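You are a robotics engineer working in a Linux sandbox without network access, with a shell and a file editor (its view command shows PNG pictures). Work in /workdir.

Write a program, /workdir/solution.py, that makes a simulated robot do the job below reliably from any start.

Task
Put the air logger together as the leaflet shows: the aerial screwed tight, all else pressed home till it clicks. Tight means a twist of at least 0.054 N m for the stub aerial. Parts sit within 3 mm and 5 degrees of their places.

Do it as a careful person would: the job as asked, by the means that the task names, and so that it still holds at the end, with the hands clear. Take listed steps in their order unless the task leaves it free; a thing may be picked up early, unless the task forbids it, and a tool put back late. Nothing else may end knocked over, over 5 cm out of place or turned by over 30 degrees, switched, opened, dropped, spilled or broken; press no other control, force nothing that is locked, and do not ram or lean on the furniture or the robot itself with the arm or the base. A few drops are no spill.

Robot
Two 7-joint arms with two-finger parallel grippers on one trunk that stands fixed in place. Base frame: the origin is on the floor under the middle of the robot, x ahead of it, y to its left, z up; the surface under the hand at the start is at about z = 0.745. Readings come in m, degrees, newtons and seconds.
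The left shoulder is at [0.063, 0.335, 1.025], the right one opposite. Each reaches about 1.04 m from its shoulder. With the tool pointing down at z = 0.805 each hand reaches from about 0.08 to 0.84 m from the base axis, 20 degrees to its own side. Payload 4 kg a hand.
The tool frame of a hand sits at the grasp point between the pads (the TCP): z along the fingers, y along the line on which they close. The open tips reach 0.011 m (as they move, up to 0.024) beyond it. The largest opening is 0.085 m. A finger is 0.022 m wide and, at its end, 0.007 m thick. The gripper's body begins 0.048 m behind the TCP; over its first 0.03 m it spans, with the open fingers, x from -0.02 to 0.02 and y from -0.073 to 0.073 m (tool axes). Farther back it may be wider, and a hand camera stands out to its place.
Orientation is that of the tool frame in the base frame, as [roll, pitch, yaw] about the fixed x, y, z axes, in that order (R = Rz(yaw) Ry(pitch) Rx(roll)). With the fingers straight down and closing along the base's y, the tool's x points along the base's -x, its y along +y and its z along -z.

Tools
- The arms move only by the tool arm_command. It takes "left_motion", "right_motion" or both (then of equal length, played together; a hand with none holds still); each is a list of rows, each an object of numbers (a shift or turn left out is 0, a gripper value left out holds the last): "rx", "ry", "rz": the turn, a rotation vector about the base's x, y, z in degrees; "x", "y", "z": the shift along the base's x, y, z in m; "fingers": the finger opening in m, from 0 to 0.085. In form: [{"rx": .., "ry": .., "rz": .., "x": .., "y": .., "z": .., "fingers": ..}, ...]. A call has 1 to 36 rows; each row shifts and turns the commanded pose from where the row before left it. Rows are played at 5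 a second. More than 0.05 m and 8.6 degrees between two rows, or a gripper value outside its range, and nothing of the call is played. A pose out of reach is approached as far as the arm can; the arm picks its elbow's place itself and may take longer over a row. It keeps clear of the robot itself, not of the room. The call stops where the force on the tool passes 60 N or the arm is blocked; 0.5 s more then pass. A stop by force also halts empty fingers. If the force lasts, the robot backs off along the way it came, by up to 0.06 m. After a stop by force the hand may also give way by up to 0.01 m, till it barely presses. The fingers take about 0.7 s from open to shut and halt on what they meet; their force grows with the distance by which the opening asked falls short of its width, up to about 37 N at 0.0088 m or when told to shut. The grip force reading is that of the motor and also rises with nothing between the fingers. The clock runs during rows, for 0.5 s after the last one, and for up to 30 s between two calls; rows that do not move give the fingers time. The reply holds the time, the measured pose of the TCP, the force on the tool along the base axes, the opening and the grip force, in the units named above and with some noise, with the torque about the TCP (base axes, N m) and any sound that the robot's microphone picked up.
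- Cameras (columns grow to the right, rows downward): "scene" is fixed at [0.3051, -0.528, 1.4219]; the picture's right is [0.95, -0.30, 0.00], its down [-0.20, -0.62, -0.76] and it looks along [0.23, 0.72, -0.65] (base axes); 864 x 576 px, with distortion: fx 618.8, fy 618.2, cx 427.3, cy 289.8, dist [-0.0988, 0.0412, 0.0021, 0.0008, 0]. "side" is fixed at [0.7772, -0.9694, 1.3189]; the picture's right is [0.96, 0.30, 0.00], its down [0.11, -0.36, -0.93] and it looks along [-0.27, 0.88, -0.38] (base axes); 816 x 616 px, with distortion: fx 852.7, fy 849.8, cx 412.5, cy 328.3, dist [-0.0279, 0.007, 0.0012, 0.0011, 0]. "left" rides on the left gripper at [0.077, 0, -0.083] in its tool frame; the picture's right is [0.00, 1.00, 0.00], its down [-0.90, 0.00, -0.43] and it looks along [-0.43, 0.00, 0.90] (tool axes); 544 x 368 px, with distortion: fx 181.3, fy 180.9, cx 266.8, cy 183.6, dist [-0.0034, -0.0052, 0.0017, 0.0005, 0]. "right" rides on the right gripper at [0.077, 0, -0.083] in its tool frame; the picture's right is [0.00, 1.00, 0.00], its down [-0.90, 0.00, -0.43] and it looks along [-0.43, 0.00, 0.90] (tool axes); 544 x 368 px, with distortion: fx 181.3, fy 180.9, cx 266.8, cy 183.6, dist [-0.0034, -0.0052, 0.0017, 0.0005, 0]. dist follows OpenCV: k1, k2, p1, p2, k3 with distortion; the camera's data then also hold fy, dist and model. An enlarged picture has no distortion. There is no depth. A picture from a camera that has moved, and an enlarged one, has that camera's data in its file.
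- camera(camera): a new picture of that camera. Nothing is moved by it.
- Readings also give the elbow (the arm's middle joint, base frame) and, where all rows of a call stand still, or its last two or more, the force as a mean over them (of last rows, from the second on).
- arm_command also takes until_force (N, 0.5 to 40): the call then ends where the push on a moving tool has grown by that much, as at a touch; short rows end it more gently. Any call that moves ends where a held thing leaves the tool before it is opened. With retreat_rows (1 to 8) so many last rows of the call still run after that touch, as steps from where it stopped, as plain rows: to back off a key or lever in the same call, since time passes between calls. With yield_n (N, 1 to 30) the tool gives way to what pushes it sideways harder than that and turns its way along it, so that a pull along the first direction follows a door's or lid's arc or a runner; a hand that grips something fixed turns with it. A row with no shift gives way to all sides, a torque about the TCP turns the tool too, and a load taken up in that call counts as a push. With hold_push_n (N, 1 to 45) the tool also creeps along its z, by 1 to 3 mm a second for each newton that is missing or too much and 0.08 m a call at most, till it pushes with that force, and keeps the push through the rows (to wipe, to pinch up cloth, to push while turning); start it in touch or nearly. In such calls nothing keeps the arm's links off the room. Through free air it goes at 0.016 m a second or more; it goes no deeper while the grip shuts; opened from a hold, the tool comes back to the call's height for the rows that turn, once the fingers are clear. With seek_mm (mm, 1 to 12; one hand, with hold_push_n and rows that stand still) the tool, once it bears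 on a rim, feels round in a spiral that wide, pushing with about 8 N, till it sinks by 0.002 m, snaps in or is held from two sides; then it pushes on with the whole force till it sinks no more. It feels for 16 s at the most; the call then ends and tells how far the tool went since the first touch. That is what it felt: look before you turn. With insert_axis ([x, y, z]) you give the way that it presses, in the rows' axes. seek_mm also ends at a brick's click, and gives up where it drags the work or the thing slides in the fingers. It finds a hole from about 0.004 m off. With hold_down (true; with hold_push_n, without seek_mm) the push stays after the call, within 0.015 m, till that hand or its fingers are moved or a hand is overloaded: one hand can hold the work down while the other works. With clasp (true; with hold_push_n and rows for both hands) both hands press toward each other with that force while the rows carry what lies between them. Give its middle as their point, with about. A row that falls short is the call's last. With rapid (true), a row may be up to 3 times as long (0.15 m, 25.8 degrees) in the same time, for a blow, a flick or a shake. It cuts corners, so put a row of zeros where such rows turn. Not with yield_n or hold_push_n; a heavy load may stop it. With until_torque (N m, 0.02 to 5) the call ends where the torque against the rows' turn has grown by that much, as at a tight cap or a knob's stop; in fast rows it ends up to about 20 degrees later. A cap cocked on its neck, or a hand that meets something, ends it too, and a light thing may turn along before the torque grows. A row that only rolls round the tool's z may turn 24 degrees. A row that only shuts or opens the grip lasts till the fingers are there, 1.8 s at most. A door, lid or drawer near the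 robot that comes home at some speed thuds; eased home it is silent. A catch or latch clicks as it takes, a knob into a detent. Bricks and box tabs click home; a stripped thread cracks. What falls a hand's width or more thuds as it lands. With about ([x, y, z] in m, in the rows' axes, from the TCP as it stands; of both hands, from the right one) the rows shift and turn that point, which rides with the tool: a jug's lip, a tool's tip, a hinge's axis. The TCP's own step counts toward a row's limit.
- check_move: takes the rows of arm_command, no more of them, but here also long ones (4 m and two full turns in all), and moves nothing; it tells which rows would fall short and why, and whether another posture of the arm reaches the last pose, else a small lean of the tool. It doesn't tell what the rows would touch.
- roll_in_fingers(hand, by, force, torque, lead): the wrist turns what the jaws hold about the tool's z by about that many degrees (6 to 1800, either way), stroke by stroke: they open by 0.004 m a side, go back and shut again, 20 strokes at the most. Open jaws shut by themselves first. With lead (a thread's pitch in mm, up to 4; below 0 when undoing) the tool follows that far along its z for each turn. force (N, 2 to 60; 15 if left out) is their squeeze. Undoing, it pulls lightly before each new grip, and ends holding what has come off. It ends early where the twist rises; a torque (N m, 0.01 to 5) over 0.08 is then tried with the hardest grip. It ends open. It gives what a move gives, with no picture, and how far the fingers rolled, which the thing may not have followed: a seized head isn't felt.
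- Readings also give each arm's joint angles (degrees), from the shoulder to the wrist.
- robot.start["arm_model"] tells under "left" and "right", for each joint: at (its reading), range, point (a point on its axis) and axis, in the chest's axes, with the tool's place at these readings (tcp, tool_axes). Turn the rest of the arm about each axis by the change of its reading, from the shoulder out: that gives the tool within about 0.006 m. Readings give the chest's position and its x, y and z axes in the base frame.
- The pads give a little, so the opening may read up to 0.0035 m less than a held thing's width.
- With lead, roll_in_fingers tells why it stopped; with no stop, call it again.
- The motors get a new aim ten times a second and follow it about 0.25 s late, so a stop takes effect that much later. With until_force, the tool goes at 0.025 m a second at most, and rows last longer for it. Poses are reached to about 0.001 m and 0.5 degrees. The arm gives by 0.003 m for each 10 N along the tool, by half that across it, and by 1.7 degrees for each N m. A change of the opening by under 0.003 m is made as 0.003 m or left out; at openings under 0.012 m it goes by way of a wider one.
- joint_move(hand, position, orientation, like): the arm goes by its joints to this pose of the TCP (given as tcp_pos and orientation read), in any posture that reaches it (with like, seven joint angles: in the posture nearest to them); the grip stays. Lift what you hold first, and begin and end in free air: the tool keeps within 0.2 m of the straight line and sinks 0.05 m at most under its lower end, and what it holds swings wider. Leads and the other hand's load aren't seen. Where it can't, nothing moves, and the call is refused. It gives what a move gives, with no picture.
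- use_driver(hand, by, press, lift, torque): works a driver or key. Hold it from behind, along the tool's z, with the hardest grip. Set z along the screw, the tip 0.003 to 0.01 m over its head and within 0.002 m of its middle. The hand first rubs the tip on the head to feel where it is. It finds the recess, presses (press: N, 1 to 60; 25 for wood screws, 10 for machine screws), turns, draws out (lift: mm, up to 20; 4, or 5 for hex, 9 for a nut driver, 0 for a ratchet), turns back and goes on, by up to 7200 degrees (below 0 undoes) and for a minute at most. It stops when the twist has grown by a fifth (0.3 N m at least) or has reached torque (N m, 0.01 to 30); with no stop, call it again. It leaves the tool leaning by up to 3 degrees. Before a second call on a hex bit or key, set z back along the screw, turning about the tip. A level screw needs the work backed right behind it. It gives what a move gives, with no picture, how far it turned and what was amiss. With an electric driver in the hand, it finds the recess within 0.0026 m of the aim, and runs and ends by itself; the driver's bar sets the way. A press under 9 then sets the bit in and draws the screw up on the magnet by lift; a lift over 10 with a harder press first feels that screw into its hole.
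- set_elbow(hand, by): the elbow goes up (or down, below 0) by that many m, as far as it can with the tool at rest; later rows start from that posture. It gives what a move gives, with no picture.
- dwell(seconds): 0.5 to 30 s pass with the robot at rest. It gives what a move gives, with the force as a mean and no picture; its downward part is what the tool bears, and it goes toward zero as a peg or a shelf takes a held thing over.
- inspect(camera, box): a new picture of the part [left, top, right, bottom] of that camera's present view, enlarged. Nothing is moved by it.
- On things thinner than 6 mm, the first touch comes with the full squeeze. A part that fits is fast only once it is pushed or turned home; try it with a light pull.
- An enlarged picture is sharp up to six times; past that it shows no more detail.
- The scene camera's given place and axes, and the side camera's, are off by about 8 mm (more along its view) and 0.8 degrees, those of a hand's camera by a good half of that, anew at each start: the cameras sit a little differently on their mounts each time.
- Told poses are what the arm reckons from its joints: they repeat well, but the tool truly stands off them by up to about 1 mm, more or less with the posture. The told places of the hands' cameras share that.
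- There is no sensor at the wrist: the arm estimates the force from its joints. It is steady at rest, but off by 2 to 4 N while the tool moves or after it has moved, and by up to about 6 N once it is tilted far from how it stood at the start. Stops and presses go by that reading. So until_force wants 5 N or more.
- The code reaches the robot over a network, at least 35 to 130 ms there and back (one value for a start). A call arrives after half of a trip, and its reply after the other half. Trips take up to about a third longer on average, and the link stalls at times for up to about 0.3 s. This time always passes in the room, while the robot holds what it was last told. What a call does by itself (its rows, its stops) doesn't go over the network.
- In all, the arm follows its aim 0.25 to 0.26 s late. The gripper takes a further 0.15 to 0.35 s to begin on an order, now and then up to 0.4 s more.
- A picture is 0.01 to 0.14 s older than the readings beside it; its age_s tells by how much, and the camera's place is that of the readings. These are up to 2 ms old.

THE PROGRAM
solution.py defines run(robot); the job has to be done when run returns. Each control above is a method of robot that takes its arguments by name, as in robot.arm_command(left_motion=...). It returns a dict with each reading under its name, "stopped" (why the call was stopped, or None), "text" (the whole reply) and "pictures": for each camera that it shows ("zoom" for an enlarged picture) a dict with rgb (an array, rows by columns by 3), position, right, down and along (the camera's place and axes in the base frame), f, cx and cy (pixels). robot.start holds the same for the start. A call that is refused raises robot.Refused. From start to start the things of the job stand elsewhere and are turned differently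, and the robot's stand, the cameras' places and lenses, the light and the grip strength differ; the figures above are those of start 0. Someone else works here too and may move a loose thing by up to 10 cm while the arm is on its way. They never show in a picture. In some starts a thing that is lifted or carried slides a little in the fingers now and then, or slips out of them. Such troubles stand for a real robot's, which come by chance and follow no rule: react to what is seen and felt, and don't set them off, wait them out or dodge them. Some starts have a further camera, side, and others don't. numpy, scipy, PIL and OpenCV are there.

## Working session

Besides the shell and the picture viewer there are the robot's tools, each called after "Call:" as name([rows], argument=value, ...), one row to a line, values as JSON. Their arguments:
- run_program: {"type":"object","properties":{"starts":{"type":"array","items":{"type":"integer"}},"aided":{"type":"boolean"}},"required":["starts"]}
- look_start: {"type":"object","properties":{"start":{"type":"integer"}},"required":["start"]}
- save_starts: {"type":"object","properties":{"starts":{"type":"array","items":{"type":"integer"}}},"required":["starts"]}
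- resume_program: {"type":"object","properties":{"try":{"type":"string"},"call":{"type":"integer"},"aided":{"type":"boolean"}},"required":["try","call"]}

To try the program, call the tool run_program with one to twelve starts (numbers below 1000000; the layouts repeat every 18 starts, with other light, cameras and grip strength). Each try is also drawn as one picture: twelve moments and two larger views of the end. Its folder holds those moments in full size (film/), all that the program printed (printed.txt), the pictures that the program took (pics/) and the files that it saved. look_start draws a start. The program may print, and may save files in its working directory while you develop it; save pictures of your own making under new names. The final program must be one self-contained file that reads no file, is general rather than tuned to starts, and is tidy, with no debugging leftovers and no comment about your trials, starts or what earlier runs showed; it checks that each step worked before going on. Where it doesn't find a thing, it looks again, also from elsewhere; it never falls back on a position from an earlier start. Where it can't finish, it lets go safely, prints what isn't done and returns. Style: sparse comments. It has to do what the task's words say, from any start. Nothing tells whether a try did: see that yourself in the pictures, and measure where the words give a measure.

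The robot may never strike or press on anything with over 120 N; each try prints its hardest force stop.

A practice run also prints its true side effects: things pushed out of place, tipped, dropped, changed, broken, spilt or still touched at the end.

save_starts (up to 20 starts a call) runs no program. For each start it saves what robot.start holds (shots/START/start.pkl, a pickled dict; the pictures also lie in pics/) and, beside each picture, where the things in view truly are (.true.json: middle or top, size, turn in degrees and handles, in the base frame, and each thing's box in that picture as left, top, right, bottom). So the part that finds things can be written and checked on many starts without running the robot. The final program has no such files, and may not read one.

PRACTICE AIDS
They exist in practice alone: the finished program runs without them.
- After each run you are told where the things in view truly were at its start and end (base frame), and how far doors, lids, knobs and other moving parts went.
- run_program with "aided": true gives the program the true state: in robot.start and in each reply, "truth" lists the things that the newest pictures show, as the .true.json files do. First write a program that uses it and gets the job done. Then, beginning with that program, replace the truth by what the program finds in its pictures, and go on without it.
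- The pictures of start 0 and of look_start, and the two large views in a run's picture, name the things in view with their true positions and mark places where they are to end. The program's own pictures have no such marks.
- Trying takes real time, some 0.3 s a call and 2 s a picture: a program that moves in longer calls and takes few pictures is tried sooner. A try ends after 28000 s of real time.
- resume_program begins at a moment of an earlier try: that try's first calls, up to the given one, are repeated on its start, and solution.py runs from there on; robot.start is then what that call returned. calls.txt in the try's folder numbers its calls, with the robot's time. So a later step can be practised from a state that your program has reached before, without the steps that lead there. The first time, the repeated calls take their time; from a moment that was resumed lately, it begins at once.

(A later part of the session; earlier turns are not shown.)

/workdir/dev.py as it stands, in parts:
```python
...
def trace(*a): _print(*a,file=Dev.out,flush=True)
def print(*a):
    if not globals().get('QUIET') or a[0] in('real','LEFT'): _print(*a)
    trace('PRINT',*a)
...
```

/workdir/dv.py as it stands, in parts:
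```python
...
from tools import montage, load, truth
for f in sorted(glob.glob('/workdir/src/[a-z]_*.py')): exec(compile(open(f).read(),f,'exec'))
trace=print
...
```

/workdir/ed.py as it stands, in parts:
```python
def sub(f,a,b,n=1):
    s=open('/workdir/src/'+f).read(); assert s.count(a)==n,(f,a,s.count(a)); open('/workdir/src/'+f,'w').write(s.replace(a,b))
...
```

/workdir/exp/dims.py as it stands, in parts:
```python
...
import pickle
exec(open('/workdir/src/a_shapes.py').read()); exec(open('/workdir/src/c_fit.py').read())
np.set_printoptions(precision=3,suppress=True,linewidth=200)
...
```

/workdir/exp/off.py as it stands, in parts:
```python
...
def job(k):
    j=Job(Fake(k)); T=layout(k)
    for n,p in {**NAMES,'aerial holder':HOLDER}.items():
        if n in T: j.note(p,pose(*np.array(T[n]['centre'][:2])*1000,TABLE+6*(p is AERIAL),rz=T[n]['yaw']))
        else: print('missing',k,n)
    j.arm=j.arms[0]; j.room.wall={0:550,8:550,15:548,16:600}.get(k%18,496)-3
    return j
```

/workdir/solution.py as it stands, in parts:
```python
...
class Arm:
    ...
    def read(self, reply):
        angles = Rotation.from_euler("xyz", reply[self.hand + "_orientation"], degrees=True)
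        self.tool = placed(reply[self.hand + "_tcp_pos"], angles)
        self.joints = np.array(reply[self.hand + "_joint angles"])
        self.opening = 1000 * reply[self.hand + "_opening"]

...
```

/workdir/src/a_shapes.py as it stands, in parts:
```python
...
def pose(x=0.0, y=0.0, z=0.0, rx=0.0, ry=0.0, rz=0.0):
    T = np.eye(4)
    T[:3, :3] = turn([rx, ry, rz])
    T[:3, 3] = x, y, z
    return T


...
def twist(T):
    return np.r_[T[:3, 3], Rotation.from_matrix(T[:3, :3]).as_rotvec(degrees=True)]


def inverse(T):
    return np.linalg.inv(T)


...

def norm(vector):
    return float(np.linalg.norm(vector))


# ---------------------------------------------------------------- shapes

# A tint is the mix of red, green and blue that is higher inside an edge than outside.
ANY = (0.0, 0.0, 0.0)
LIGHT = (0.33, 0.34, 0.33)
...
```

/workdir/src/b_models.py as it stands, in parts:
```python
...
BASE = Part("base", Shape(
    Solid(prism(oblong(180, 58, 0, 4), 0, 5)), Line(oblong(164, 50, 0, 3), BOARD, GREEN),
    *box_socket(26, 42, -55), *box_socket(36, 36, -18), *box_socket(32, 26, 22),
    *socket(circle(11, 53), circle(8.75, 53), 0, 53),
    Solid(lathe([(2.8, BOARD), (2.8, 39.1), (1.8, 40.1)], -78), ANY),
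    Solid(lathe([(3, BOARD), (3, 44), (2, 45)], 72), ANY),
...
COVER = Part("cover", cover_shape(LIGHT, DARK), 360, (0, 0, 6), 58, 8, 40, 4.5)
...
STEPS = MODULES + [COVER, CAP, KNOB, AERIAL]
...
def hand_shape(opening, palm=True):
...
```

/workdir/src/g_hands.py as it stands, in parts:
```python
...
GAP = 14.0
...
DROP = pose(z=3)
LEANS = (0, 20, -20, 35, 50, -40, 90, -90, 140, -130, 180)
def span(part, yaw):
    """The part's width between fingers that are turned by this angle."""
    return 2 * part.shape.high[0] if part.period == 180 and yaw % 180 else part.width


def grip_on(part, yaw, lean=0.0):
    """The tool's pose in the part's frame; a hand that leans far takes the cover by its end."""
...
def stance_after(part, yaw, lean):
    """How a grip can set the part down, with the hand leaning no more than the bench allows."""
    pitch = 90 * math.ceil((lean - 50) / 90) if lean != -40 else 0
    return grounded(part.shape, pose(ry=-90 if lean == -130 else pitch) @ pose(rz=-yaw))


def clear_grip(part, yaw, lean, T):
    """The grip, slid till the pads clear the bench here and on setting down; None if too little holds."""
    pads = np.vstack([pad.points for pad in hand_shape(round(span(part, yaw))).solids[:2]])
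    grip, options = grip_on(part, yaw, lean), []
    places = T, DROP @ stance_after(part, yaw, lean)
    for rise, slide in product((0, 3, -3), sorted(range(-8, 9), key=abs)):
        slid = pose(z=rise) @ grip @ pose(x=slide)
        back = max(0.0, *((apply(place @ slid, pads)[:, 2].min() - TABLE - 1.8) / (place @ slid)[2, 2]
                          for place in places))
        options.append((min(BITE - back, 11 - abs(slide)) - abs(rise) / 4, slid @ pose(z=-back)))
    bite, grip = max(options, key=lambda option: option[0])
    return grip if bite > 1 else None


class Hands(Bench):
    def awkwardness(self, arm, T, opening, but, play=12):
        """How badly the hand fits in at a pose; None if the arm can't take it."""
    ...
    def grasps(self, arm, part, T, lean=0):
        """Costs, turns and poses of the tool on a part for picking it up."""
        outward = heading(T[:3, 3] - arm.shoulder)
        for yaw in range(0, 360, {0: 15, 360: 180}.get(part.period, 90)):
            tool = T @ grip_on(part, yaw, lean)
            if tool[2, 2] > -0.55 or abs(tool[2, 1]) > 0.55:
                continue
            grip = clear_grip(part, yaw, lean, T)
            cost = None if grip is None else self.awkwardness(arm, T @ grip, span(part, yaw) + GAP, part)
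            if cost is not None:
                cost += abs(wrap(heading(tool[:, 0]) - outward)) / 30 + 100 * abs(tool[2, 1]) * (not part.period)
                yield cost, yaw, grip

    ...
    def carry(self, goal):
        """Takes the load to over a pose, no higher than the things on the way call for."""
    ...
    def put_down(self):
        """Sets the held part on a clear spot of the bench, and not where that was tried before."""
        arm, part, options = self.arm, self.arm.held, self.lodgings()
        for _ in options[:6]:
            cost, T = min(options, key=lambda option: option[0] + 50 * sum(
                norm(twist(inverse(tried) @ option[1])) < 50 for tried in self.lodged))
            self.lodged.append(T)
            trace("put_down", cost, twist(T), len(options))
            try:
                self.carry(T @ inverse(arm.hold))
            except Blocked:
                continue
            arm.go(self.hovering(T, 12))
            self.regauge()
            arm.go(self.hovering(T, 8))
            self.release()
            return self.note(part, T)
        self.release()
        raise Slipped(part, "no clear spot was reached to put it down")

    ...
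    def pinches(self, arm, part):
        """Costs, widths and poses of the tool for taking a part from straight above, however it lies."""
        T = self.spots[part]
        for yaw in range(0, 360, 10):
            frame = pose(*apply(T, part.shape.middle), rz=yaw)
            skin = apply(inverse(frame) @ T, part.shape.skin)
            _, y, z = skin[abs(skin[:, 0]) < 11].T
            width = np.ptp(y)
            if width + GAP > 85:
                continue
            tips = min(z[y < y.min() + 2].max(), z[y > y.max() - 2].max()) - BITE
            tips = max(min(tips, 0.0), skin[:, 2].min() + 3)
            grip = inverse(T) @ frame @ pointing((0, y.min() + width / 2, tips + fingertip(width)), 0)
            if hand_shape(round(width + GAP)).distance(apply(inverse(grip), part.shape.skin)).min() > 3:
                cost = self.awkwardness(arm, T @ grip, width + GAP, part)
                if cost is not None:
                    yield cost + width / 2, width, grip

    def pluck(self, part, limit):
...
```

```bash
cd /workdir && cat src/c_fit.py dev.py; cat exp/chaos2.py; cat sm.sh
```

```text
# ---------------------------------------------------------------- fitting shapes to pictures

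class View:
    """An enlarged picture, its camera's pose and the things that block it."""

    def __init__(self, picture, camera, blockers=()):
        self.rgb = cv2.GaussianBlur(picture["rgb"].astype(np.float32), (0, 0), 0.9)
        self.f, self.centre = picture["f"], np.array([picture["cx"], picture["cy"]])
        self.size = np.array(self.rgb.shape[1::-1])
        self.camera, self.blockers, self.sweeps = camera, list(blockers), {}
        grain = np.median(abs(self.rgb[:, 2:] - self.rgb[:, :-2])) / 2
        self.floor = 0.4 + 1.6 * grain

    def project(self, points):
        local = apply(inverse(self.camera), points)
        depth = np.maximum(local[..., 2:], 1e-3)
        return local[..., :2] / depth * self.f + self.centre, local

    def within(self, pixels, margin=0):
        return ((pixels >= margin) & (pixels <= self.size - 1 - margin)).all(axis=-1)

    def sample(self, image, pixels):
        pixels = np.clip(pixels, -1e4, 1e4).astype(np.float32)
        return cv2.remap(image, pixels[..., 0], pixels[..., 1], cv2.INTER_LINEAR,
                         borderMode=cv2.BORDER_REPLICATE)

    def scale(self, point):
        """Millimetres per pixel at a point."""
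        return max(self.project(point)[1][2], 30.0) / self.f

    def blocked(self, points, margin=1.0):
        hidden = np.zeros(len(points), bool)
        for shape, T in self.blockers:
            back = inverse(T)
            hidden |= shape.hides(apply(back, points), apply(back, self.camera[:3, 3]), margin)
        return hidden

    def outline(self, shape, T, spacing=5.0):
        """Visible edge points in the room, their inward picture normals, tints and pieces."""
        step = spacing * self.scale(apply(T, shape.middle))
        points, along, tints, piece = shape.outline(apply(inverse(T), self.camera[:3, 3]), step)
        points, along = apply(T, points), along @ T[:3, :3].T
        pixels = self.project(points)[0]
        tangent = self.project(points + 0.1 * along)[0] - pixels
        normals = tangent[:, ::-1] * [1, -1] / (np.linalg.norm(tangent, axis=1)[:, None] + 1e-9)
        keep = self.within(pixels, 3)
        keep[keep] = ~self.blocked(points[keep])
        return points[keep], normals[keep], tints[keep], piece[keep]

    def edges(self, pixels, normals, tints, reach):
        """Offsets and strengths of the edge peaks along each normal."""
        steps = np.arange(-reach - 2, reach + 3)
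        across = pixels[:, None] + steps[:, None] * normals[:, None]
        along = normals[:, None, ::-1] * [2.5, -2.5]
        colour = np.mean([self.sample(self.rgb, across + k * along) for k in (-1, 0, 1)], axis=0)
        change = (colour[:, 2:] - colour[:, :-2]) / 2
        signal = np.where(tints.any(axis=1)[:, None], np.einsum("nsc,nc->ns", change, tints),
                          np.linalg.norm(change, axis=2) / 1.7)
        before, here, after = signal[:, :-2], signal[:, 1:-1], signal[:, 2:]
        peak = (here > before) & (here >= after) & (here > self.floor)
        shift = (after - before) / (2 * np.maximum(2 * here - before - after, 1e-6))
        return steps[2:-2] + np.where(peak, shift, 0.0), np.where(peak, here, 0.0)


@dataclass
class Fit:
    T: np.ndarray
    score: float
    spread: np.ndarray = None


def best_of(fits, count):
    return sorted(fits, key=lambda fit: -fit.score)[:count]


SURE, LIKELY, FAINT = 0.68, 0.55, 0.42
FREE = 1e3
RESTING = (FREE, FREE, 0.005, 0.005, 0.005, 5.0)
ROUGH = (FREE, FREE, 8.0, 1.5, 1.5, 5.0)
NEARLY = (0.7, 0.7, 0.7, 0.1, 0.1, 0.1)
LOOSE = (FREE, FREE, FREE, 8.0, 8.0, 8.0)


def refine(shape, views, T, sigma=RESTING, frame=None, reaches=(3.0, 1.5, 0.7, 0.4)):
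    """Moves a shape onto its edges. `sigma` is how far it may go in `frame`, per axis."""
    if frame is None:
        frame = pose(*apply(T, shape.middle))
    rest, prior = inverse(frame) @ T, np.diag(1 / np.square(sigma))
    shift, score = np.zeros(6), 0.0
    for reach in reaches:
        moved, pivot = frame @ pose(*shift) @ rest, frame @ pose(*shift[:3])
        seen = [edge_rows(shape, view, moved, pivot, reach) for view in views]
        seen = [rows for rows in seen if rows is not None]
        if not seen:
            return Fit(T, 0.0)
        step = np.zeros(6)
        for narrowing in (1.0, 0.7, 0.5, 0.35, 0.25):
            normal, pull, hits = prior.copy(), -prior @ shift, []
            for slopes, offsets, strengths, span, floor, scale in seen:
                width = max(span * narrowing, 0.8)
                gaps = offsets - (slopes @ step)[:, None]
                best = np.argmax(np.sqrt(strengths) / (1 + (gaps / width) ** 2), axis=1)
                pick = np.arange(len(best)), best
                weight = strengths[pick] / (strengths[pick] + 3 * floor)
                weight /= (1 + (gaps[pick] / width) ** 2) ** 2
                weight *= 250 / max(len(best), 40)
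                normal += slopes.T @ (slopes * weight[:, None])
                pull += slopes.T @ (weight * offsets[pick])
                near = abs(gaps) < max(1.2, 0.2 / scale)
                hits.append((near & (strengths > 1.5 * floor)).any(axis=1))
            step = np.linalg.solve(normal + 1e-3 * np.eye(6), pull)
        shift += step
        hits = np.concatenate(hits)
        score = hits.sum() / max(len(hits), 25)
    return Fit(frame @ pose(*shift) @ rest, float(score), np.linalg.inv(normal))


def edge_rows(shape, view, T, frame, reach):
    points, normals, tints, _ = view.outline(shape, T)
    if len(points) < 6:
        return None
    pixels, local = view.project(points)
    scale = view.scale(points.mean(axis=0))
    span = int(np.clip(reach / scale, 2, 40))
    offsets, strengths = view.edges(pixels, normals, tints, span)
    slope = np.c_[normals, -(normals * local[:, :2]).sum(axis=1) / local[:, 2]]
    slope = slope * view.f / local[:, 2:] @ view.camera[:3, :3].T @ frame[:3, :3]
    lever = np.radians(apply(inverse(frame), points))
    return np.c_[slope, np.cross(lever, slope)], offsets, strengths, span, view.floor, scale


class Sweep:
    """A picture's blurred edges, against which a shape is tried in many places at once."""

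    def __init__(self, view, point, step):
        cell = step / view.scale(point)
        self.view, self.shrink, self.fields = view, min(1.0, 1.5 / cell), {}
        small = cv2.resize(view.rgb, None, fx=self.shrink, fy=self.shrink, interpolation=cv2.INTER_AREA)
        small = cv2.GaussianBlur(small, (0, 0), max(0.6 * cell * self.shrink, 0.5))
        self.dy, self.dx = np.gradient(small, axis=(0, 1))

    def scores(self, shape, T, shifts):
        view, total = self.view, np.zeros(len(shifts))
        length = 2 * np.pi * shape.radius / view.scale(apply(T, shape.middle))
        points, normals, tints, _ = view.outline(shape, T, max(3.0, length / 70))
        if len(points) < 12:
            return total
        pixels = view.project(points[:, None] + shifts)[0]
        inside, pixels = view.within(pixels), (pixels + 0.5) * self.shrink - 0.5
        for tint in set(map(tuple, tints)):
            if tint not in self.fields:
                self.fields[tint] = edge_field(self.dx, self.dy, np.array(tint), 2.2 + view.floor)
            rows = (tints == tint).all(axis=1)
            nx, ny = normals[rows].T
            want = np.c_[nx, ny] if any(tint) else np.c_[nx * nx - ny * ny, 2 * nx * ny]
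            agree = np.einsum("nsc,nc->ns", view.sample(self.fields[tint], pixels[rows]), want)
            total += (np.maximum(agree, 0) ** 2 * inside[rows]).sum(axis=0)
        return total / len(points)


def search(shape, views, poses, radius, step, heights=(0.0,), keep=4, relief=None):
    """Slides each trial pose over the bench, or over a relief, and returns the best matches."""
    for view in views:
        if step not in view.sweeps:
            view.sweeps[step] = Sweep(view, apply(poses[0], shape.middle), step)
    sweeps = [view.sweeps[step] for view in views]
    ticks = np.arange(-int(radius / step), int(radius / step) + 1) * step
    grid = np.array([(x, y, z) for x in ticks for y in ticks for z in heights
                     if math.hypot(x, y) <= radius])
    found = []
    for T in poses:
        shifts = relief.bear(apply(T, shape.core), grid) if relief else grid
        total = np.mean([sweep.scores(shape, T, shifts) for sweep in sweeps], axis=0)
        for _ in range(math.ceil(keep / len(poses))):
            best = int(np.argmax(total))
            found.append(Fit(pose(*shifts[best]) @ T, total[best]))
            total[np.linalg.norm(shifts - shifts[best], axis=1) < 2.5 * step] = 0
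    return best_of(found, keep)


def edge_field(dx, dy, tint, floor):
    """Edge directions, of unit length where the edge is strong; doubled angles if untinted."""
    if tint.any():
        field = np.dstack([dx @ tint, dy @ tint])
        return (field / np.hypot(np.linalg.norm(field, axis=2), floor)[..., None]).astype(np.float32)
    field = np.dstack([(dx * dx - dy * dy).mean(axis=2), (2 * dx * dy).mean(axis=2)])
    return (field / ((dx * dx + dy * dy).mean(axis=2) + floor ** 2)[..., None]).astype(np.float32)

# ================================================================ DEV
import pickle as _pk, time as _time, sys as _sys, traceback as _tb
np.set_printoptions(precision=2,suppress=True,linewidth=220)
class Dev:
    log=[]; truth={}; n=0; last={}; out=open('trace.txt','w'); notes=[]
_print=print
def trace(*a): _print(*a,file=Dev.out,flush=True)
def print(*a):
    if not globals().get('QUIET') or a[0] in('real','LEFT'): _print(*a)
    trace('PRINT',*a)
class Proxy:
    def __init__(s,r):
        s._r=r; s.start=r.start; s.Refused=r.Refused; s._note(r.start)
    def _note(s,r):
        for k,v in r.items():
            if k not in('pictures','text'): Dev.last[k]=v
        for x in r.get('truth') or []: Dev.truth[x['name']]=x
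    def __getattr__(s,k):
        f=getattr(s._r,k)
        def g(**a):
            who=[x.name for x in _tb.extract_stack()[:-1] if x.name not in('g','call','play','move','go','run','_run','_run_code','<module>','<genexpr>','<listcomp>','wrapped','__call__')][-3:]
            try: r=f(**a)
            except s.Refused as e:
                print('REFUSED',k,e,a.get('hand'),np.round(a.get('position',0),3),np.round(a.get('orientation',0))); raise
            s._note(r); Dev.n+=1
            if k=='inspect':
                p=dict(r['pictures']['zoom']); p['rgb']=cv2.imencode('.jpg',p['rgb'][...,::-1],[cv2.IMWRITE_JPEG_QUALITY,97,cv2.IMWRITE_JPEG_SAMPLING_FACTOR,cv2.IMWRITE_JPEG_SAMPLING_FACTOR_444])[1]
                Dev.log.append(dict(n=Dev.n,who=who,pic=p,hand=a['camera'],read={k:v for k,v in Dev.last.items() if k.startswith(a['camera'])},truth=dict(Dev.truth),fits=[]))
            else:
                h=a.get('hand') or [x for x in('left','right') if x+'_motion' in a][0] if k!='dwell' else 'left'
                opt={k:v for k,v in a.items() if k not in('hand','position','orientation','like') and not k.endswith('_motion')}
                ex={k:v for k,v in r.items() if v and not k.startswith(("left_","right_","chest","stopped","left joints","right joints")) and k not in('pictures','text','truth','clock')}
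                trace(f"  [{Dev.n}] {r['clock']:.0f}s {'/'.join(who[-2:])} {h[0]} {np.array(r[h+'_tcp_pos'])*1000} {r[h+'_orientation']} o={r[h+'_opening']*1000:.1f} F={r[h+'_force']}"+(f" Tq={r[h+'_torque']}" if 'stroke' in who or 'screw' in who else ''),opt or '',
                      ('q=%s'%np.round(r[h+'_joint angles']).astype(int)+(' LIKE %s'%np.round(a['like']) if abs(np.array(a['like'])-r[h+'_joint angles']).max()>8 else '')) if k=='joint_move' else '',('STOP '+r['stopped'][:110]) if r['stopped'] else '',ex or '')
            return r
        return g
_View=View
class View(_View):
    def __init__(s,*a,**k):
        _View.__init__(s,*a,**k); s.entry=Dev.log[-1] if Dev.log else None
        if s.entry is not None: s.entry['camera']=s.camera
_refine=refine
def refine(shape,views,T,*a,**k):
    f=_refine(shape,views,T,*a,**k)
    for v in views:
        if getattr(v,'entry',None) is None: continue
        P,n,t,_=v.outline(shape,f.T)
        if len(P):
            uv=v.project(P)[0]; o,st=v.edges(uv,n,t,3)
            v.entry['fits'].append(dict(uv=uv.astype(np.float16),hit=((abs(o)<1.2)&(st>1.5*v.floor)).any(1),score=f.score,T=f.T,T0=T,size=tuple(shape.high-shape.low)))
    return f
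TRUE={BASE:'logger base',BATTERY:'battery pack',DUST:'dust sensor',DISPLAY:'display module',GAS:'gas sensor',COVER:'logger cover',CAP:'inlet cap',KNOB:'menu knob',AERIAL:'stub aerial',HOLDER:'aerial holder'}
def dev_true(part,T):
    t=Dev.truth.get(TRUE[part])
    if not t: return ''
    return 'true-est %s tilt %s'%(np.array(t['centre'])*1000-apply(T,part.shape.middle),t['tilt'])
def dev_seat(part):
    t,b=Dev.truth.get(TRUE[part]),Dev.truth.get('logger base')
    if not t: return ''
    B=pose(*np.array(b['centre'][:2])*1000,TABLE,rz=b['yaw'])
    return 'seat err %s tilt %s'%(apply(inverse(B),np.r_[t['centre'][:2],t['foot_top_z'][0]]*1000)-part.seat,t['tilt'])
_run=run
def run(robot):
    t=_time.time(); c=_time.process_time()
    try: _run(Proxy(robot))
    except BaseException: _tb.print_exc(file=_sys.stdout)
    print('real',round(_time.time()-t),'cpu',round(_time.process_time()-c),'pictures',len(Dev.log))
    _pk.dump(Dev.log,open('log.pkl','wb'))
class Chaos: part=None; stage=None; done=set(); rng=None; force=False
def _drop(arm,toward=None):
    part=arm.held; Chaos.part=None; arm.held=None
    d=np.zeros(3) if toward is None else toward/max(norm(toward),1e-6)*0.01
    rows=[dict(x=d[0],y=d[1],z=d[2]) for _ in range(4)]; rows[0]['fingers']=(arm.opening+7)/1000
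    try: arm.play(rows+[{}]*3)
    except Slipped: pass
    arm.aim=arm.tool; arm.go(arm.aim@pose(z=-50)); arm.fingers(60); arm.look(None)
    t=Dev.truth.get(TRUE[part]); trace('DROPPED',part.name,Chaos.stage,t['centre'],'tilt',t['tilt'],'tool',arm.tool[:3,3])
    Chaos.force=Chaos.rng.random()<0.5
    raise Slipped(part,'drop %s %s'%(Chaos.stage,t['tilt']))
_fit,_come=Job.fit,Job.come_in
def come_in(self,part,goal):
    if Chaos.part and Chaos.stage=='base':
        r=Chaos.rng.uniform(3,8 if part in (GAS,KNOB,AERIAL) else 18)*Chaos.rng.choice([-1,1])
        _come(self,part,self.aside(goal,r)); _drop(self.arm)
    return _come(self,part,goal)
def fit(self,part):
    if part not in Chaos.done:
        Chaos.done.add(part); Chaos.part=part; Chaos.stage='base'
        if part is COVER and Chaos.rng.random()<0.6:
            arm=self.arm; Chaos.stage='roll'
            T=arm.aim@arm.hold; axis=T[:3,0]*np.sign(np.cross(T[:3,0],[0,0,1])@(arm.shoulder-T[:3,3]))
            G=spun(T,(0,0,14),66*axis)@inverse(arm.hold)
            G=pose(z=TABLE+6-arm.bulk(G)[:,2].min())@G
            if self.awkwardness(arm,G,72,None) is not None and self.awkwardness(arm,G,72,None)<100:
                arm.go(pose(z=50)@arm.aim); arm.go(pose(z=40)@G); arm.go(G); _drop(arm)
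            Chaos.stage='base'
    return _fit(self,part)
Job.fit,Job.come_in=fit,come_in
_fetch=Job.fetch
def fetch(self,part):
    if Chaos.force and not self.arm.held:
        Chaos.force=False; trace('FORCED',self.pluck(part,170))
    return _fetch(self,part)
Job.fetch=fetch
def run(robot):
    job=Job(robot); Chaos.rng=np.random.default_rng(int(robot.start['pictures']['left']['rgb'].sum()))
    left=job.assemble(); job.withdraw(); print('LEFT',[p.name for p in left])
QUIET=True
#!/bin/bash
# one line per event of a run's traces
for d in runs/$1*; do echo "== $d"; grep -E '^(PRINT|DROPPED|shift|examine|upended|pluck)' $d/trace.txt | python -c "
import sys,re
out=[]
for l in sys.stdin:
    l=l.strip()
    if l.startswith('DROPPED'): m=re.match(r'DROPPED (.*) (\w+) \[(.*?)\] tilt (\S+)',l); out.append('\n  %s %s z%s t%s:'%(m[1],m[2],m[3].split(',')[2],m[4]))
    elif l.startswith('examine'): m=re.match(r'examine .*?\] (\S+) \[.*?\] tilt (\d+)(?: true-est \[(.*?)\] tilt (\d+))?',l); e=max(abs(float(x)) for x in m[3].split()) if m[3] else -1; out.append('ex(%s t%s/%s e%.0f)'%(m[1],m[2],m[4],e))
    elif l.startswith('shift'): p=l.split(); out.append('sh(%s%s c%.0f)'%(p[1][0],p[2],float(p[4])))
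    elif l.startswith('pluck'): p=l.split(); out.append('PLUCK(c%.0f w%.0f)'%(float(p[1]),float(p[2])))
    elif l.startswith('upended'): out.append('UPENDED')
    elif ': drop ' not in l: out.append('{'+l[6:70]+'}')
print(' '.join(out))"; done
```

```bash
cd /workdir && cp -r src src_033 && cat > /tmp/e1.py <<'EOF'
import sys; sys.path.insert(0,'/workdir')
from ed import *
sub('g_hands.py','''    pads = np.vstack([pad.points for pad in hand_shape(round(span(part, yaw))).solids[:2]])
    grip, options = grip_on(part, yaw, lean), []
    places = T, DROP @ stance_after(part, yaw, lean)
    for rise, slide in product((0, 3, -3), sorted(range(-8, 9), key=abs)):
''','''    hands = [hand_shape(round(span(part, yaw) + gap)) for gap in (0, GAP)]
    pads = np.vstack([pad.points for hand in hands for pad in hand.solids[:2]])
    grip, options = grip_on(part, yaw, lean), []
    places = T, DROP @ stance_after(part, yaw, lean)
    rises = (0, 3, -3, 6, 9, 12) if part is COVER and not lean else (0, 3, -3)
    for rise, slide in product(rises, sorted(range(-8, 9), key=abs)):
''')
sub('g_hands.py','''            if tool[2, 2] > -0.55 or abs(tool[2, 1]) > 0.55:
''','''            if tool[2, 2] > -0.55 or abs(tool[2, 1]) > (0.77 if part is COVER else 0.55):
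''')
sub('g_hands.py','''                cost = self.awkwardness(arm, T @ grip, width + GAP, part)
                if cost is not None:
                    yield cost + width / 2, width, grip
''','''                costs = [self.awkwardness(arm, T @ grip, width + gap, part) for gap in (0, GAP)]
                if None not in costs:
                    yield max(costs) + width / 2, width, grip
''')
sub('g_hands.py','''        for _ in options[:6]:
            cost, T = min(options, key=lambda option: option[0] + 50 * sum(
                norm(twist(inverse(tried) @ option[1])) < 50 for tried in self.lodged))
            self.lodged.append(T)
            trace("put_down", cost, twist(T), len(options))
            try:
                self.carry(T @ inverse(arm.hold))
            except Blocked:
                continue
''','''        while options:
            cost, T = min(options, key=lambda option: option[0] + 50 * sum(
                alike(tried, option[1], 40, 35) for tried in self.lodged))
            self.lodged.append(T)
            trace("put_down", cost, twist(T), len(options))
            try:
                self.carry(T @ inverse(arm.hold))
            except Blocked:
                options = [option for option in options if not alike(T, option[1], 150, 35)]
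                continue
''')
sub('a_shapes.py','''def norm(vector):
    return float(np.linalg.norm(vector))
''','''def norm(vector):
    return float(np.linalg.norm(vector))


def alike(A, B, distance, angle):
    gap = twist(inverse(A) @ B)
    return norm(gap[:3]) < distance and norm(gap[3:]) < angle
''')
EOF
python /tmp/e1.py && python build.py && cat exp/t30.py && cat exp/t31.py && grep -n "DROPPED\|examine\|pluck\|PRINT" runs/033_start7/trace.txt | grep -n -i "cover" | head -20
```

```text
2059 lines
import sys,os; os.environ['OMP_NUM_THREADS']=os.environ['OPENBLAS_NUM_THREADS']='1'; sys.path.insert(0,'/workdir/exp')
from off import *
import dv; dv.trace=lambda *a:None
# kinematic simulation of the recovery plan: no pictures, perfect moves
class Sim(Job):
    def use(s,arm):
        if arm is not s.arm: s.log.append('swap')
        Job.use(s,arm)
    def calibrate(s): pass
    def recheck(s,part,r,o=()): return s.spots[part]
    def regauge(s): return True
    def look(s,*a): return None
    def release(s): s.let_go()
    def put_down(s):
        p=s.arm.held; Job.put_down(s); s.last=(p,s.spots[p])
    def survey(s):
        p,T=s.last; s.log.append('settle%.0f'%tilt(T)); s.note(p,resting(T) if tilt(T)<55 else T)
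dv.refine=lambda shape,views,T,*a,**k: Fit(T,1.0)
dv.dev_true=lambda *a:''
def rig(j):
    for arm in j.arms:
        def call(control,arm=arm,**a):
            if control=='joint_move':
                arm.joints=np.array(a['like']); arm.tool=placed(a['position'],Rotation.from_euler('xyz',a['orientation'],degrees=True))
            else:
                for r in a[arm.hand+'_motion']:
                    if 'fingers' in r: arm.opening=r['fingers']*1000 or j.want
                if norm(twist(inverse(arm.tool)@arm.aim))>1:
                    q=min(arm.postures(arm.aim,arm.joints,0),key=lambda q:abs(q-arm.joints).max(),default=None)
                    if q is None: j.log.append('SHORT'); arm.aim=arm.tool; raise Short('short')
                    arm.joints=q; arm.tool=arm.aim
        arm.call=call
    reach=j.reach_for
    def reach_for(arm,part,grip,width,slack=2.5):
        j.want=width; ok=reach(arm,part,grip,width,slack)
        j.log.append((arm.hand[0]+'%.0f'%(180-tilt(grip))) if ok else 'B'); return ok
    j.reach_for=reach_for
import time
rng=np.random.default_rng(int(sys.argv[1]))
CASES=[(GAS,pose(ry=91)),(GAS,pose(ry=180)),(KNOB,pose(ry=90)),(KNOB,pose(ry=180)),(AERIAL,pose(ry=93)),(DISPLAY,pose(ry=180)),(DISPLAY,pose(ry=90)),(DISPLAY,pose(rx=90)),(CAP,pose(ry=180)),(CAP,pose(ry=90)),(BATTERY,pose(rx=90)),(BATTERY,pose(ry=180)),(DUST,pose(ry=90)),(DUST,pose(ry=180)),(COVER,pose(ry=180)),(COVER,pose(rx=90)),(COVER,pose())]
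n=int(sys.argv[1])
for k in range(18):
    out=[]
    for _ in range(int(sys.argv[2])):
        part,way=CASES[n%len(CASES)]; n+=1; t0=time.process_time()
        j=job(k); j.__class__=Sim; j.log=[]; rig(j)
        j.fitted=tuple(STEPS[:STEPS.index(part)]); P=j.spots[part][:2,3]; B=j.spots[BASE][:2,3]
        for p in j.fitted+(part,): j.spots.pop(p)
        for _ in range(200):
            xy=P+(B-P)*rng.uniform(0,1)+rng.normal(0,25,2)
            T=grounded(part.shape,pose(*xy,rz=rng.uniform(0,360))@way@pose(*-part.shape.middle))
            sk=apply(T,part.shape.skin)
            if min(s.distance(apply(inverse(X),sk)).min() for s,X in j.things())>1 and sk[:,1].max()<490: break
        j.spots[part]=T; j.rise(j.arm); j.arm.travel(pointing((*xy,910),0),j.room)
        try: j.fetch(part)
        except Trouble as t: j.log.append('FAIL '+str(t)+str(twist(T).round()))
        out.append(part.name[:4]+'%.0f:'%tilt(way)+' '.join(j.log)+' (%.0fs)'%(time.process_time()-t0))
    print(k,' | '.join(out),flush=True)
import sys; sys.path.insert(0,'/workdir/exp')
from off import *
import time
j=job(1008%18)
j.fitted=tuple(STEPS[:3])
for p in j.fitted: j.spots.pop(p)
j.spots[BASE]=pose(547.14,218.38,745,rz=-149.05)
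j.spots[GAS]=pose(505.58,185.05,757.17,-31.74,-21.35,-9.75)
t=time.time()
for arm in j.arms:
    for c,w,g in sorted(j.pinches(arm,GAS),key=lambda p:p[0])[:4]: print(arm.hand,c,w,twist(j.spots[GAS]@g)[:3],heading((j.spots[GAS]@g)[:,0]))
print(time.time()-t)
j.spots[COVER]=grounded(COVER.shape,pose(*j.spots[COVER][:2,3],rz=30)@pose(rx=90))
for arm in j.arms:
    for c,w,g in sorted(j.pinches(arm,COVER),key=lambda p:p[0])[:3]: print(arm.hand,c,w,twist(j.spots[COVER]@g)[:3],heading((j.spots[COVER]@g)[:,0]))
52:430:DROPPED cover base [0.625, 0.338, 0.777] tilt 46 tool [625.9 354.3 881.3]
53:431:PRINT cover: drop base 46
57:438:examine cover [625.9 354.3] 0.98 [628.17 348.06 767.37  45.57  -9.09 -20.39] tilt 46 true-est [ 0.63 -0.7  -0.06] tilt 46
59:441:PRINT cover: no hand can get at it
63:452:examine cover [620. 346.] 0.97 [628.05 348.12 767.74  45.51  -9.08 -20.42] tilt 46 true-est [ 0.74 -0.76 -0.44] tilt 46
65:455:PRINT cover: no hand can get at it
69:466:examine cover [620. 346.] 0.98 [628.1  348.07 767.25  45.46  -9.08 -20.43] tilt 46 true-est [ 0.7  -0.72  0.04] tilt 46
71:469:PRINT cover: no hand can get at it
75:480:examine cover [620. 346.] 0.98 [627.97 348.16 767.32  45.52  -9.02 -20.46] tilt 46 true-est [ 0.82 -0.8  -0.02] tilt 46
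77:483:PRINT cover: no hand can get at it
81:494:examine cover [620. 346.] 0.98 [628.18 348.12 767.33  45.7   -9.07 -20.42] tilt 46 true-est [ 0.62 -0.73  0.  ] tilt 46
90:521:examine cover [486.23 -47.98] 0.98 [477.68 -41.29 761.38  26.2    9.3   29.99] tilt 27 true-est [-0.37 -0.41  0.2 ] tilt 27
91:549:PRINT cover: the hand's camera could not be calibrated
92:579:PRINT cover: not found: base
93:581:PRINT LEFT ['cover', 'inlet cap', 'menu knob', 'aerial']
```

```bash
cd /workdir && grep -n "^recheck base" runs/033_start7/trace.txt | tail -3; grep -n "^wall" runs/033_start7/trace.txt | head -2; cat exp/off.py | head -40
```

```text
397:recheck base 0.87 [630.69 362.19 745.     0.     0.   -23.65] [0.15 0.03 0.18] true-est [-0.69 -0.19  0.5 ] tilt 0
407:recheck base 0.79 [630.84 361.93 745.     0.     0.   -23.65] [ 0.24 -0.18  0.  ] true-est [-0.84  0.07  0.5 ] tilt 0
422:recheck base 0.93 [630.41 362.55 745.     0.     0.   -23.97] [-0.65  0.4  -0.32] true-est [-0.41 -0.55  0.5 ] tilt 0
22:wall 496.0 0.09502749443054198
447:wall 496.0 0.09613738059997559
import sys; sys.path.insert(0,'/workdir')
from dv import *
import json,re
class Fake:
    Refused=KeyError
    def __init__(s,k): s.start=pickle.load(open(f'/workdir/shots/{k}/start.pkl','rb'))
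def layout(k):
    T={}
    for f in glob.glob(f'/workdir/shots/{k}/**/*.true.json',recursive=True):
        d=json.load(open(f)); d=d if isinstance(d,list) else d.get('things',d)
        for x in d: T[x['name']]=x
    return T
def job(k):
    j=Job(Fake(k)); T=layout(k)
    for n,p in {**NAMES,'aerial holder':HOLDER}.items():
        if n in T: j.note(p,pose(*np.array(T[n]['centre'][:2])*1000,TABLE+6*(p is AERIAL),rz=T[n]['yaw']))
        else: print('missing',k,n)
    j.arm=j.arms[0]; j.room.wall={0:550,8:550,15:548,16:600}.get(k%18,496)-3
    return j
```

```bash
cd /workdir && cat > exp/t37.py <<'EOF'
import sys; sys.path.insert(0,'/workdir/exp')
from off import *
j=job(7)
j.fitted=tuple(STEPS[:4])
for p in j.fitted: j.spots.pop(p)
j.spots[BASE]=pose(630.41,362.55,745,rz=-23.97)
j.spots[COVER]=pose(628.17,348.06,767.37,45.57,-9.09,-20.39)
for arm in j.arms:
    for lean in LEANS:
        for c,yaw,g in j.grasps(arm,COVER,j.spots[COVER],lean): print(arm.hand,lean,yaw,round(c),twist(g))
    for c,w,g in sorted(j.pinches(arm,COVER),key=lambda p:p[0])[:3]: print('pinch',arm.hand,c,w)
    for yaw in (0,180):
        g=clear_grip(COVER,yaw,0,j.spots[COVER]); print(yaw, None if g is None else twist(g))
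        for r in (0,3,6,9,12):
            print(r, j.awkwardness(arm,j.spots[COVER]@pose(z=r)@grip_on(COVER,yaw),72,COVER))
EOF
python exp/t37.py; (python exp/t30.py 0 2 > /tmp/t30a.txt 2>&1 &) ; nproc
```

```text
missing 7 aerial holder
left 0 0 1 [  0.     0.    33.24 180.     0.     0.  ]
left 0 180 5 [  0.     0.    33.24   0.   180.     0.  ]
left 20 0 2 [  0.14   0.    34.   177.27   0.    31.26]
left 20 180 6 [  -0.17    0.     33.91   -0.   -160.     -0.  ]
left -20 0 0 [ -0.17   0.    33.91 177.27   0.   -31.26]
left -20 180 6 [  0.14  -0.    34.     0.   160.    -0.  ]
pinch left 261.0757356304994 63.15158991808954
pinch left 261.07573563050147 63.15158991808955
pinch left 272.06791018039826 69.60529152150377
0 [  0.     0.    33.24 180.     0.     0.  ]
0 None
3 0.0
6 0.0
9 0.0
12 0.0
180 [  0.     0.    33.24   0.   180.     0.  ]
0 None
3 0.0
6 0.0
9 0.0
12 0.0
right 0 0 2 [  0.     0.    33.24 180.     0.     0.  ]
right 0 180 4 [  0.     0.    33.24   0.   180.     0.  ]
right 20 0 3 [  0.14   0.    34.   177.27   0.    31.26]
right -20 180 3 [  0.14  -0.    34.     0.   160.    -0.  ]
0 [  0.     0.    33.24 180.     0.     0.  ]
0 None
3 0.0
6 0.0
9 0.0
12 0.0
180 [  0.     0.    33.24   0.   180.     0.  ]
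0 None
3 0.0
6 0.0
9 0.0
12 0.0
2
```

```bash
cd /workdir && cat > build.py <<'EOF'
import sys,glob,re
parts=sorted(glob.glob('/workdir/src/[a-z]_*.py'))
src=''.join(open(p).read().strip('\n')+'\n\n\n' for p in parts).rstrip('\n')+'\n'
if 'final' in sys.argv:
    src=re.sub(r'(?m)^ +trace\(.*\n','',src); assert 'trace' not in src and 'dev_' not in src
for a in sys.argv[1:]:
    if a.endswith('.py'): src+='\n'+open(a).read()
if 'final' not in sys.argv: src+=open('/workdir/dev.py').read()
open('/workdir/solution.py','w').write(src); compile(src,'solution.py','exec'); print(len(src.splitlines()),'lines')
EOF
grep -n '.\{101,\}' src/*.py | grep -v 'trace(' ; python -m pyflakes --version; python -m pycodestyle --version; python --version
```

```text
src/b_models.py:23:    return socket(oblong(length + 4.6, width + 4.6, x), oblong(length + 0.4, width + 0.4, x), 0.5, x)
src/b_models.py:63:    Solid(lathe([(9, 0), (10, 1), (10, 6)]), ANY), Line(circle(9), 0, ANY)), 0, (-18, 0, 28.4), 27, 7.5, 6, 4)
src/c_fit.py:140:        small = cv2.resize(view.rgb, None, fx=self.shrink, fy=self.shrink, interpolation=cv2.INTER_AREA)
src/c_fit.py:187:        return (field / np.hypot(np.linalg.norm(field, axis=2), floor)[..., None]).astype(np.float32)
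src/d_arm.py:36:        chest = placed(start["chest position"], Rotation.from_matrix(np.array(start["chest axes"]).T))
src/d_arm.py:40:        self.home = chest @ placed(model["tcp"], Rotation.from_matrix(np.array(model["tool_axes"]).T))
src/d_arm.py:65:        if any("out of reach" in key for key in reply) and norm(twist(inverse(self.tool) @ self.aim)) > 8:
src/d_arm.py:88:        row = dict(zip(("x", "y", "z", "rx", "ry", "rz"), (np.r_[shift / 1000, spin] / count).tolist()))
src/d_arm.py:205:        """Poses and postures that lead to a goal, by the room's middle if the direct way is too wide."""
src/e_find.py:88:        found.append((GRID[cell][:2], yaws[np.argmax([score[cell] for score in scores])], best[cell]))
src/e_find.py:94:    """The best fit within a radius of a guess; rough, if the camera's place is not yet known well."""
src/e_find.py:151:    wobbles = np.array(list(product((-1, 0, 1), (-1, 0, 1), (-0.4, 0, 0.4)))) * min(18, 480 / shape.radius)
src/f_bench.py:39:            if part is AERIAL and T is not None and holder is not None and norm((T - holder)[:2, 3]) < 4:
src/f_bench.py:97:                    found.sort(key=lambda spot: max(0.0, spot[0][0] - self.room.far) / 60 - math.log(spot[2]))
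src/f_bench.py:99:                    spots += [apply(self.spots[BASE], (x, 0, 0))[:2] for x in (-50, 50) if again == 1]
src/f_bench.py:186:        for lookout in sorted(lookouts, key=lambda L: abs(norm((L @ self.arm.mount - T)[:2, 3]) - 170))[:3]:
src/g_hands.py:39:    """The grip, slid till the pads clear the bench here and on setting down; None if too little holds."""
src/g_hands.py:47:        back = max(0.0, *((apply(place @ slid, pads)[:, 2].min() - TABLE - 1.8) / (place @ slid)[2, 2]
src/g_hands.py:87:            cost = None if grip is None else self.awkwardness(arm, T @ grip, span(part, yaw) + GAP, part)
src/g_hands.py:89:                cost += abs(wrap(heading(tool[:, 0]) - outward)) / 30 + 100 * abs(tool[2, 1]) * (not part.period)
src/g_hands.py:96:        """Costs and turns of the tool on the base for fitting a part; best with the base in view."""
src/g_hands.py:102:                rolls = [next(arm.postures(self.seat(part) @ grip_on(part, yaw - turned), arm.joints, 12))[6]
src/g_hands.py:104:                costs.append(None if np.ptp(rolls) > 180 else max(costs) + max(0, np.abs(rolls).max() - 125))
src/g_hands.py:113:                 if cost < limit and span(part, yaw) == part.width and (part is not COVER or yaw in seatings)]
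src/g_hands.py:148:        lift = max([self.headroom(path, 18)] + [(self.aloft(T, TABLE + 30) - T)[2, 3] for T in path])
src/g_hands.py:203:            fits += [(refine(shape, [view], frame @ pose(z=sunk, ry=swung) @ hold, SWUNG, frame), -0.04)
src/g_hands.py:218:        clear = np.min([shape.distance(apply(inverse(T), points)) for shape, T in self.things()], axis=0)
src/g_hands.py:219:        reach = np.max([np.linalg.norm(spots - arm.shoulder[:2], axis=1) for arm in self.arms], axis=0)
src/g_hands.py:224:        """Costs and poses for the held part on the bench, if possible where it can be taken on from."""
src/g_hands.py:294:        """Costs, widths and poses of the tool for taking a part from straight above, however it lies."""
src/g_hands.py:305:            grip = inverse(T) @ frame @ pointing((0, y.min() + width / 2, tips + fingertip(width)), 0)
src/g_hands.py:306:            if hand_shape(round(width + GAP)).distance(apply(inverse(grip), part.shape.skin)).min() > 3:
src/g_hands.py:314:        cost, width, grip, arm = min(plans, key=lambda plan: plan[0], default=(limit, 0, None, None))
src/g_hands.py:322:            self.stance = grounded(part.shape, pose(0, 0, 0, *axis * min(righting, tilt(T)) / norm(axis)) @ lying)
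src/h_job.py:85:        askew = abs(wrap(heading(T[:, 0]) * 360 / part.period)) * part.period / 360 if part.period else 0
src/h_job.py:139:        """Lowers the part till it bears and pushes it in; again, a little aside, if it meets a rim."""
src/h_job.py:267:        """Turns the aerial down its thread, and at the last by feel, till twice running it is tight."""
src/h_job.py:278:            stopped = arm.call("roll_in_fingers", hand=arm.hand, by=STROKE, force=30, torque=TWIST, lead=PITCH)
src/h_job.py:297:    print("Not fitted: " + ", ".join(part.name for part in left) if left else "The logger is assembled.")
Python 3.13.15
python3.13: No module named pyflakes
python3.13: No module named pycodestyle
```

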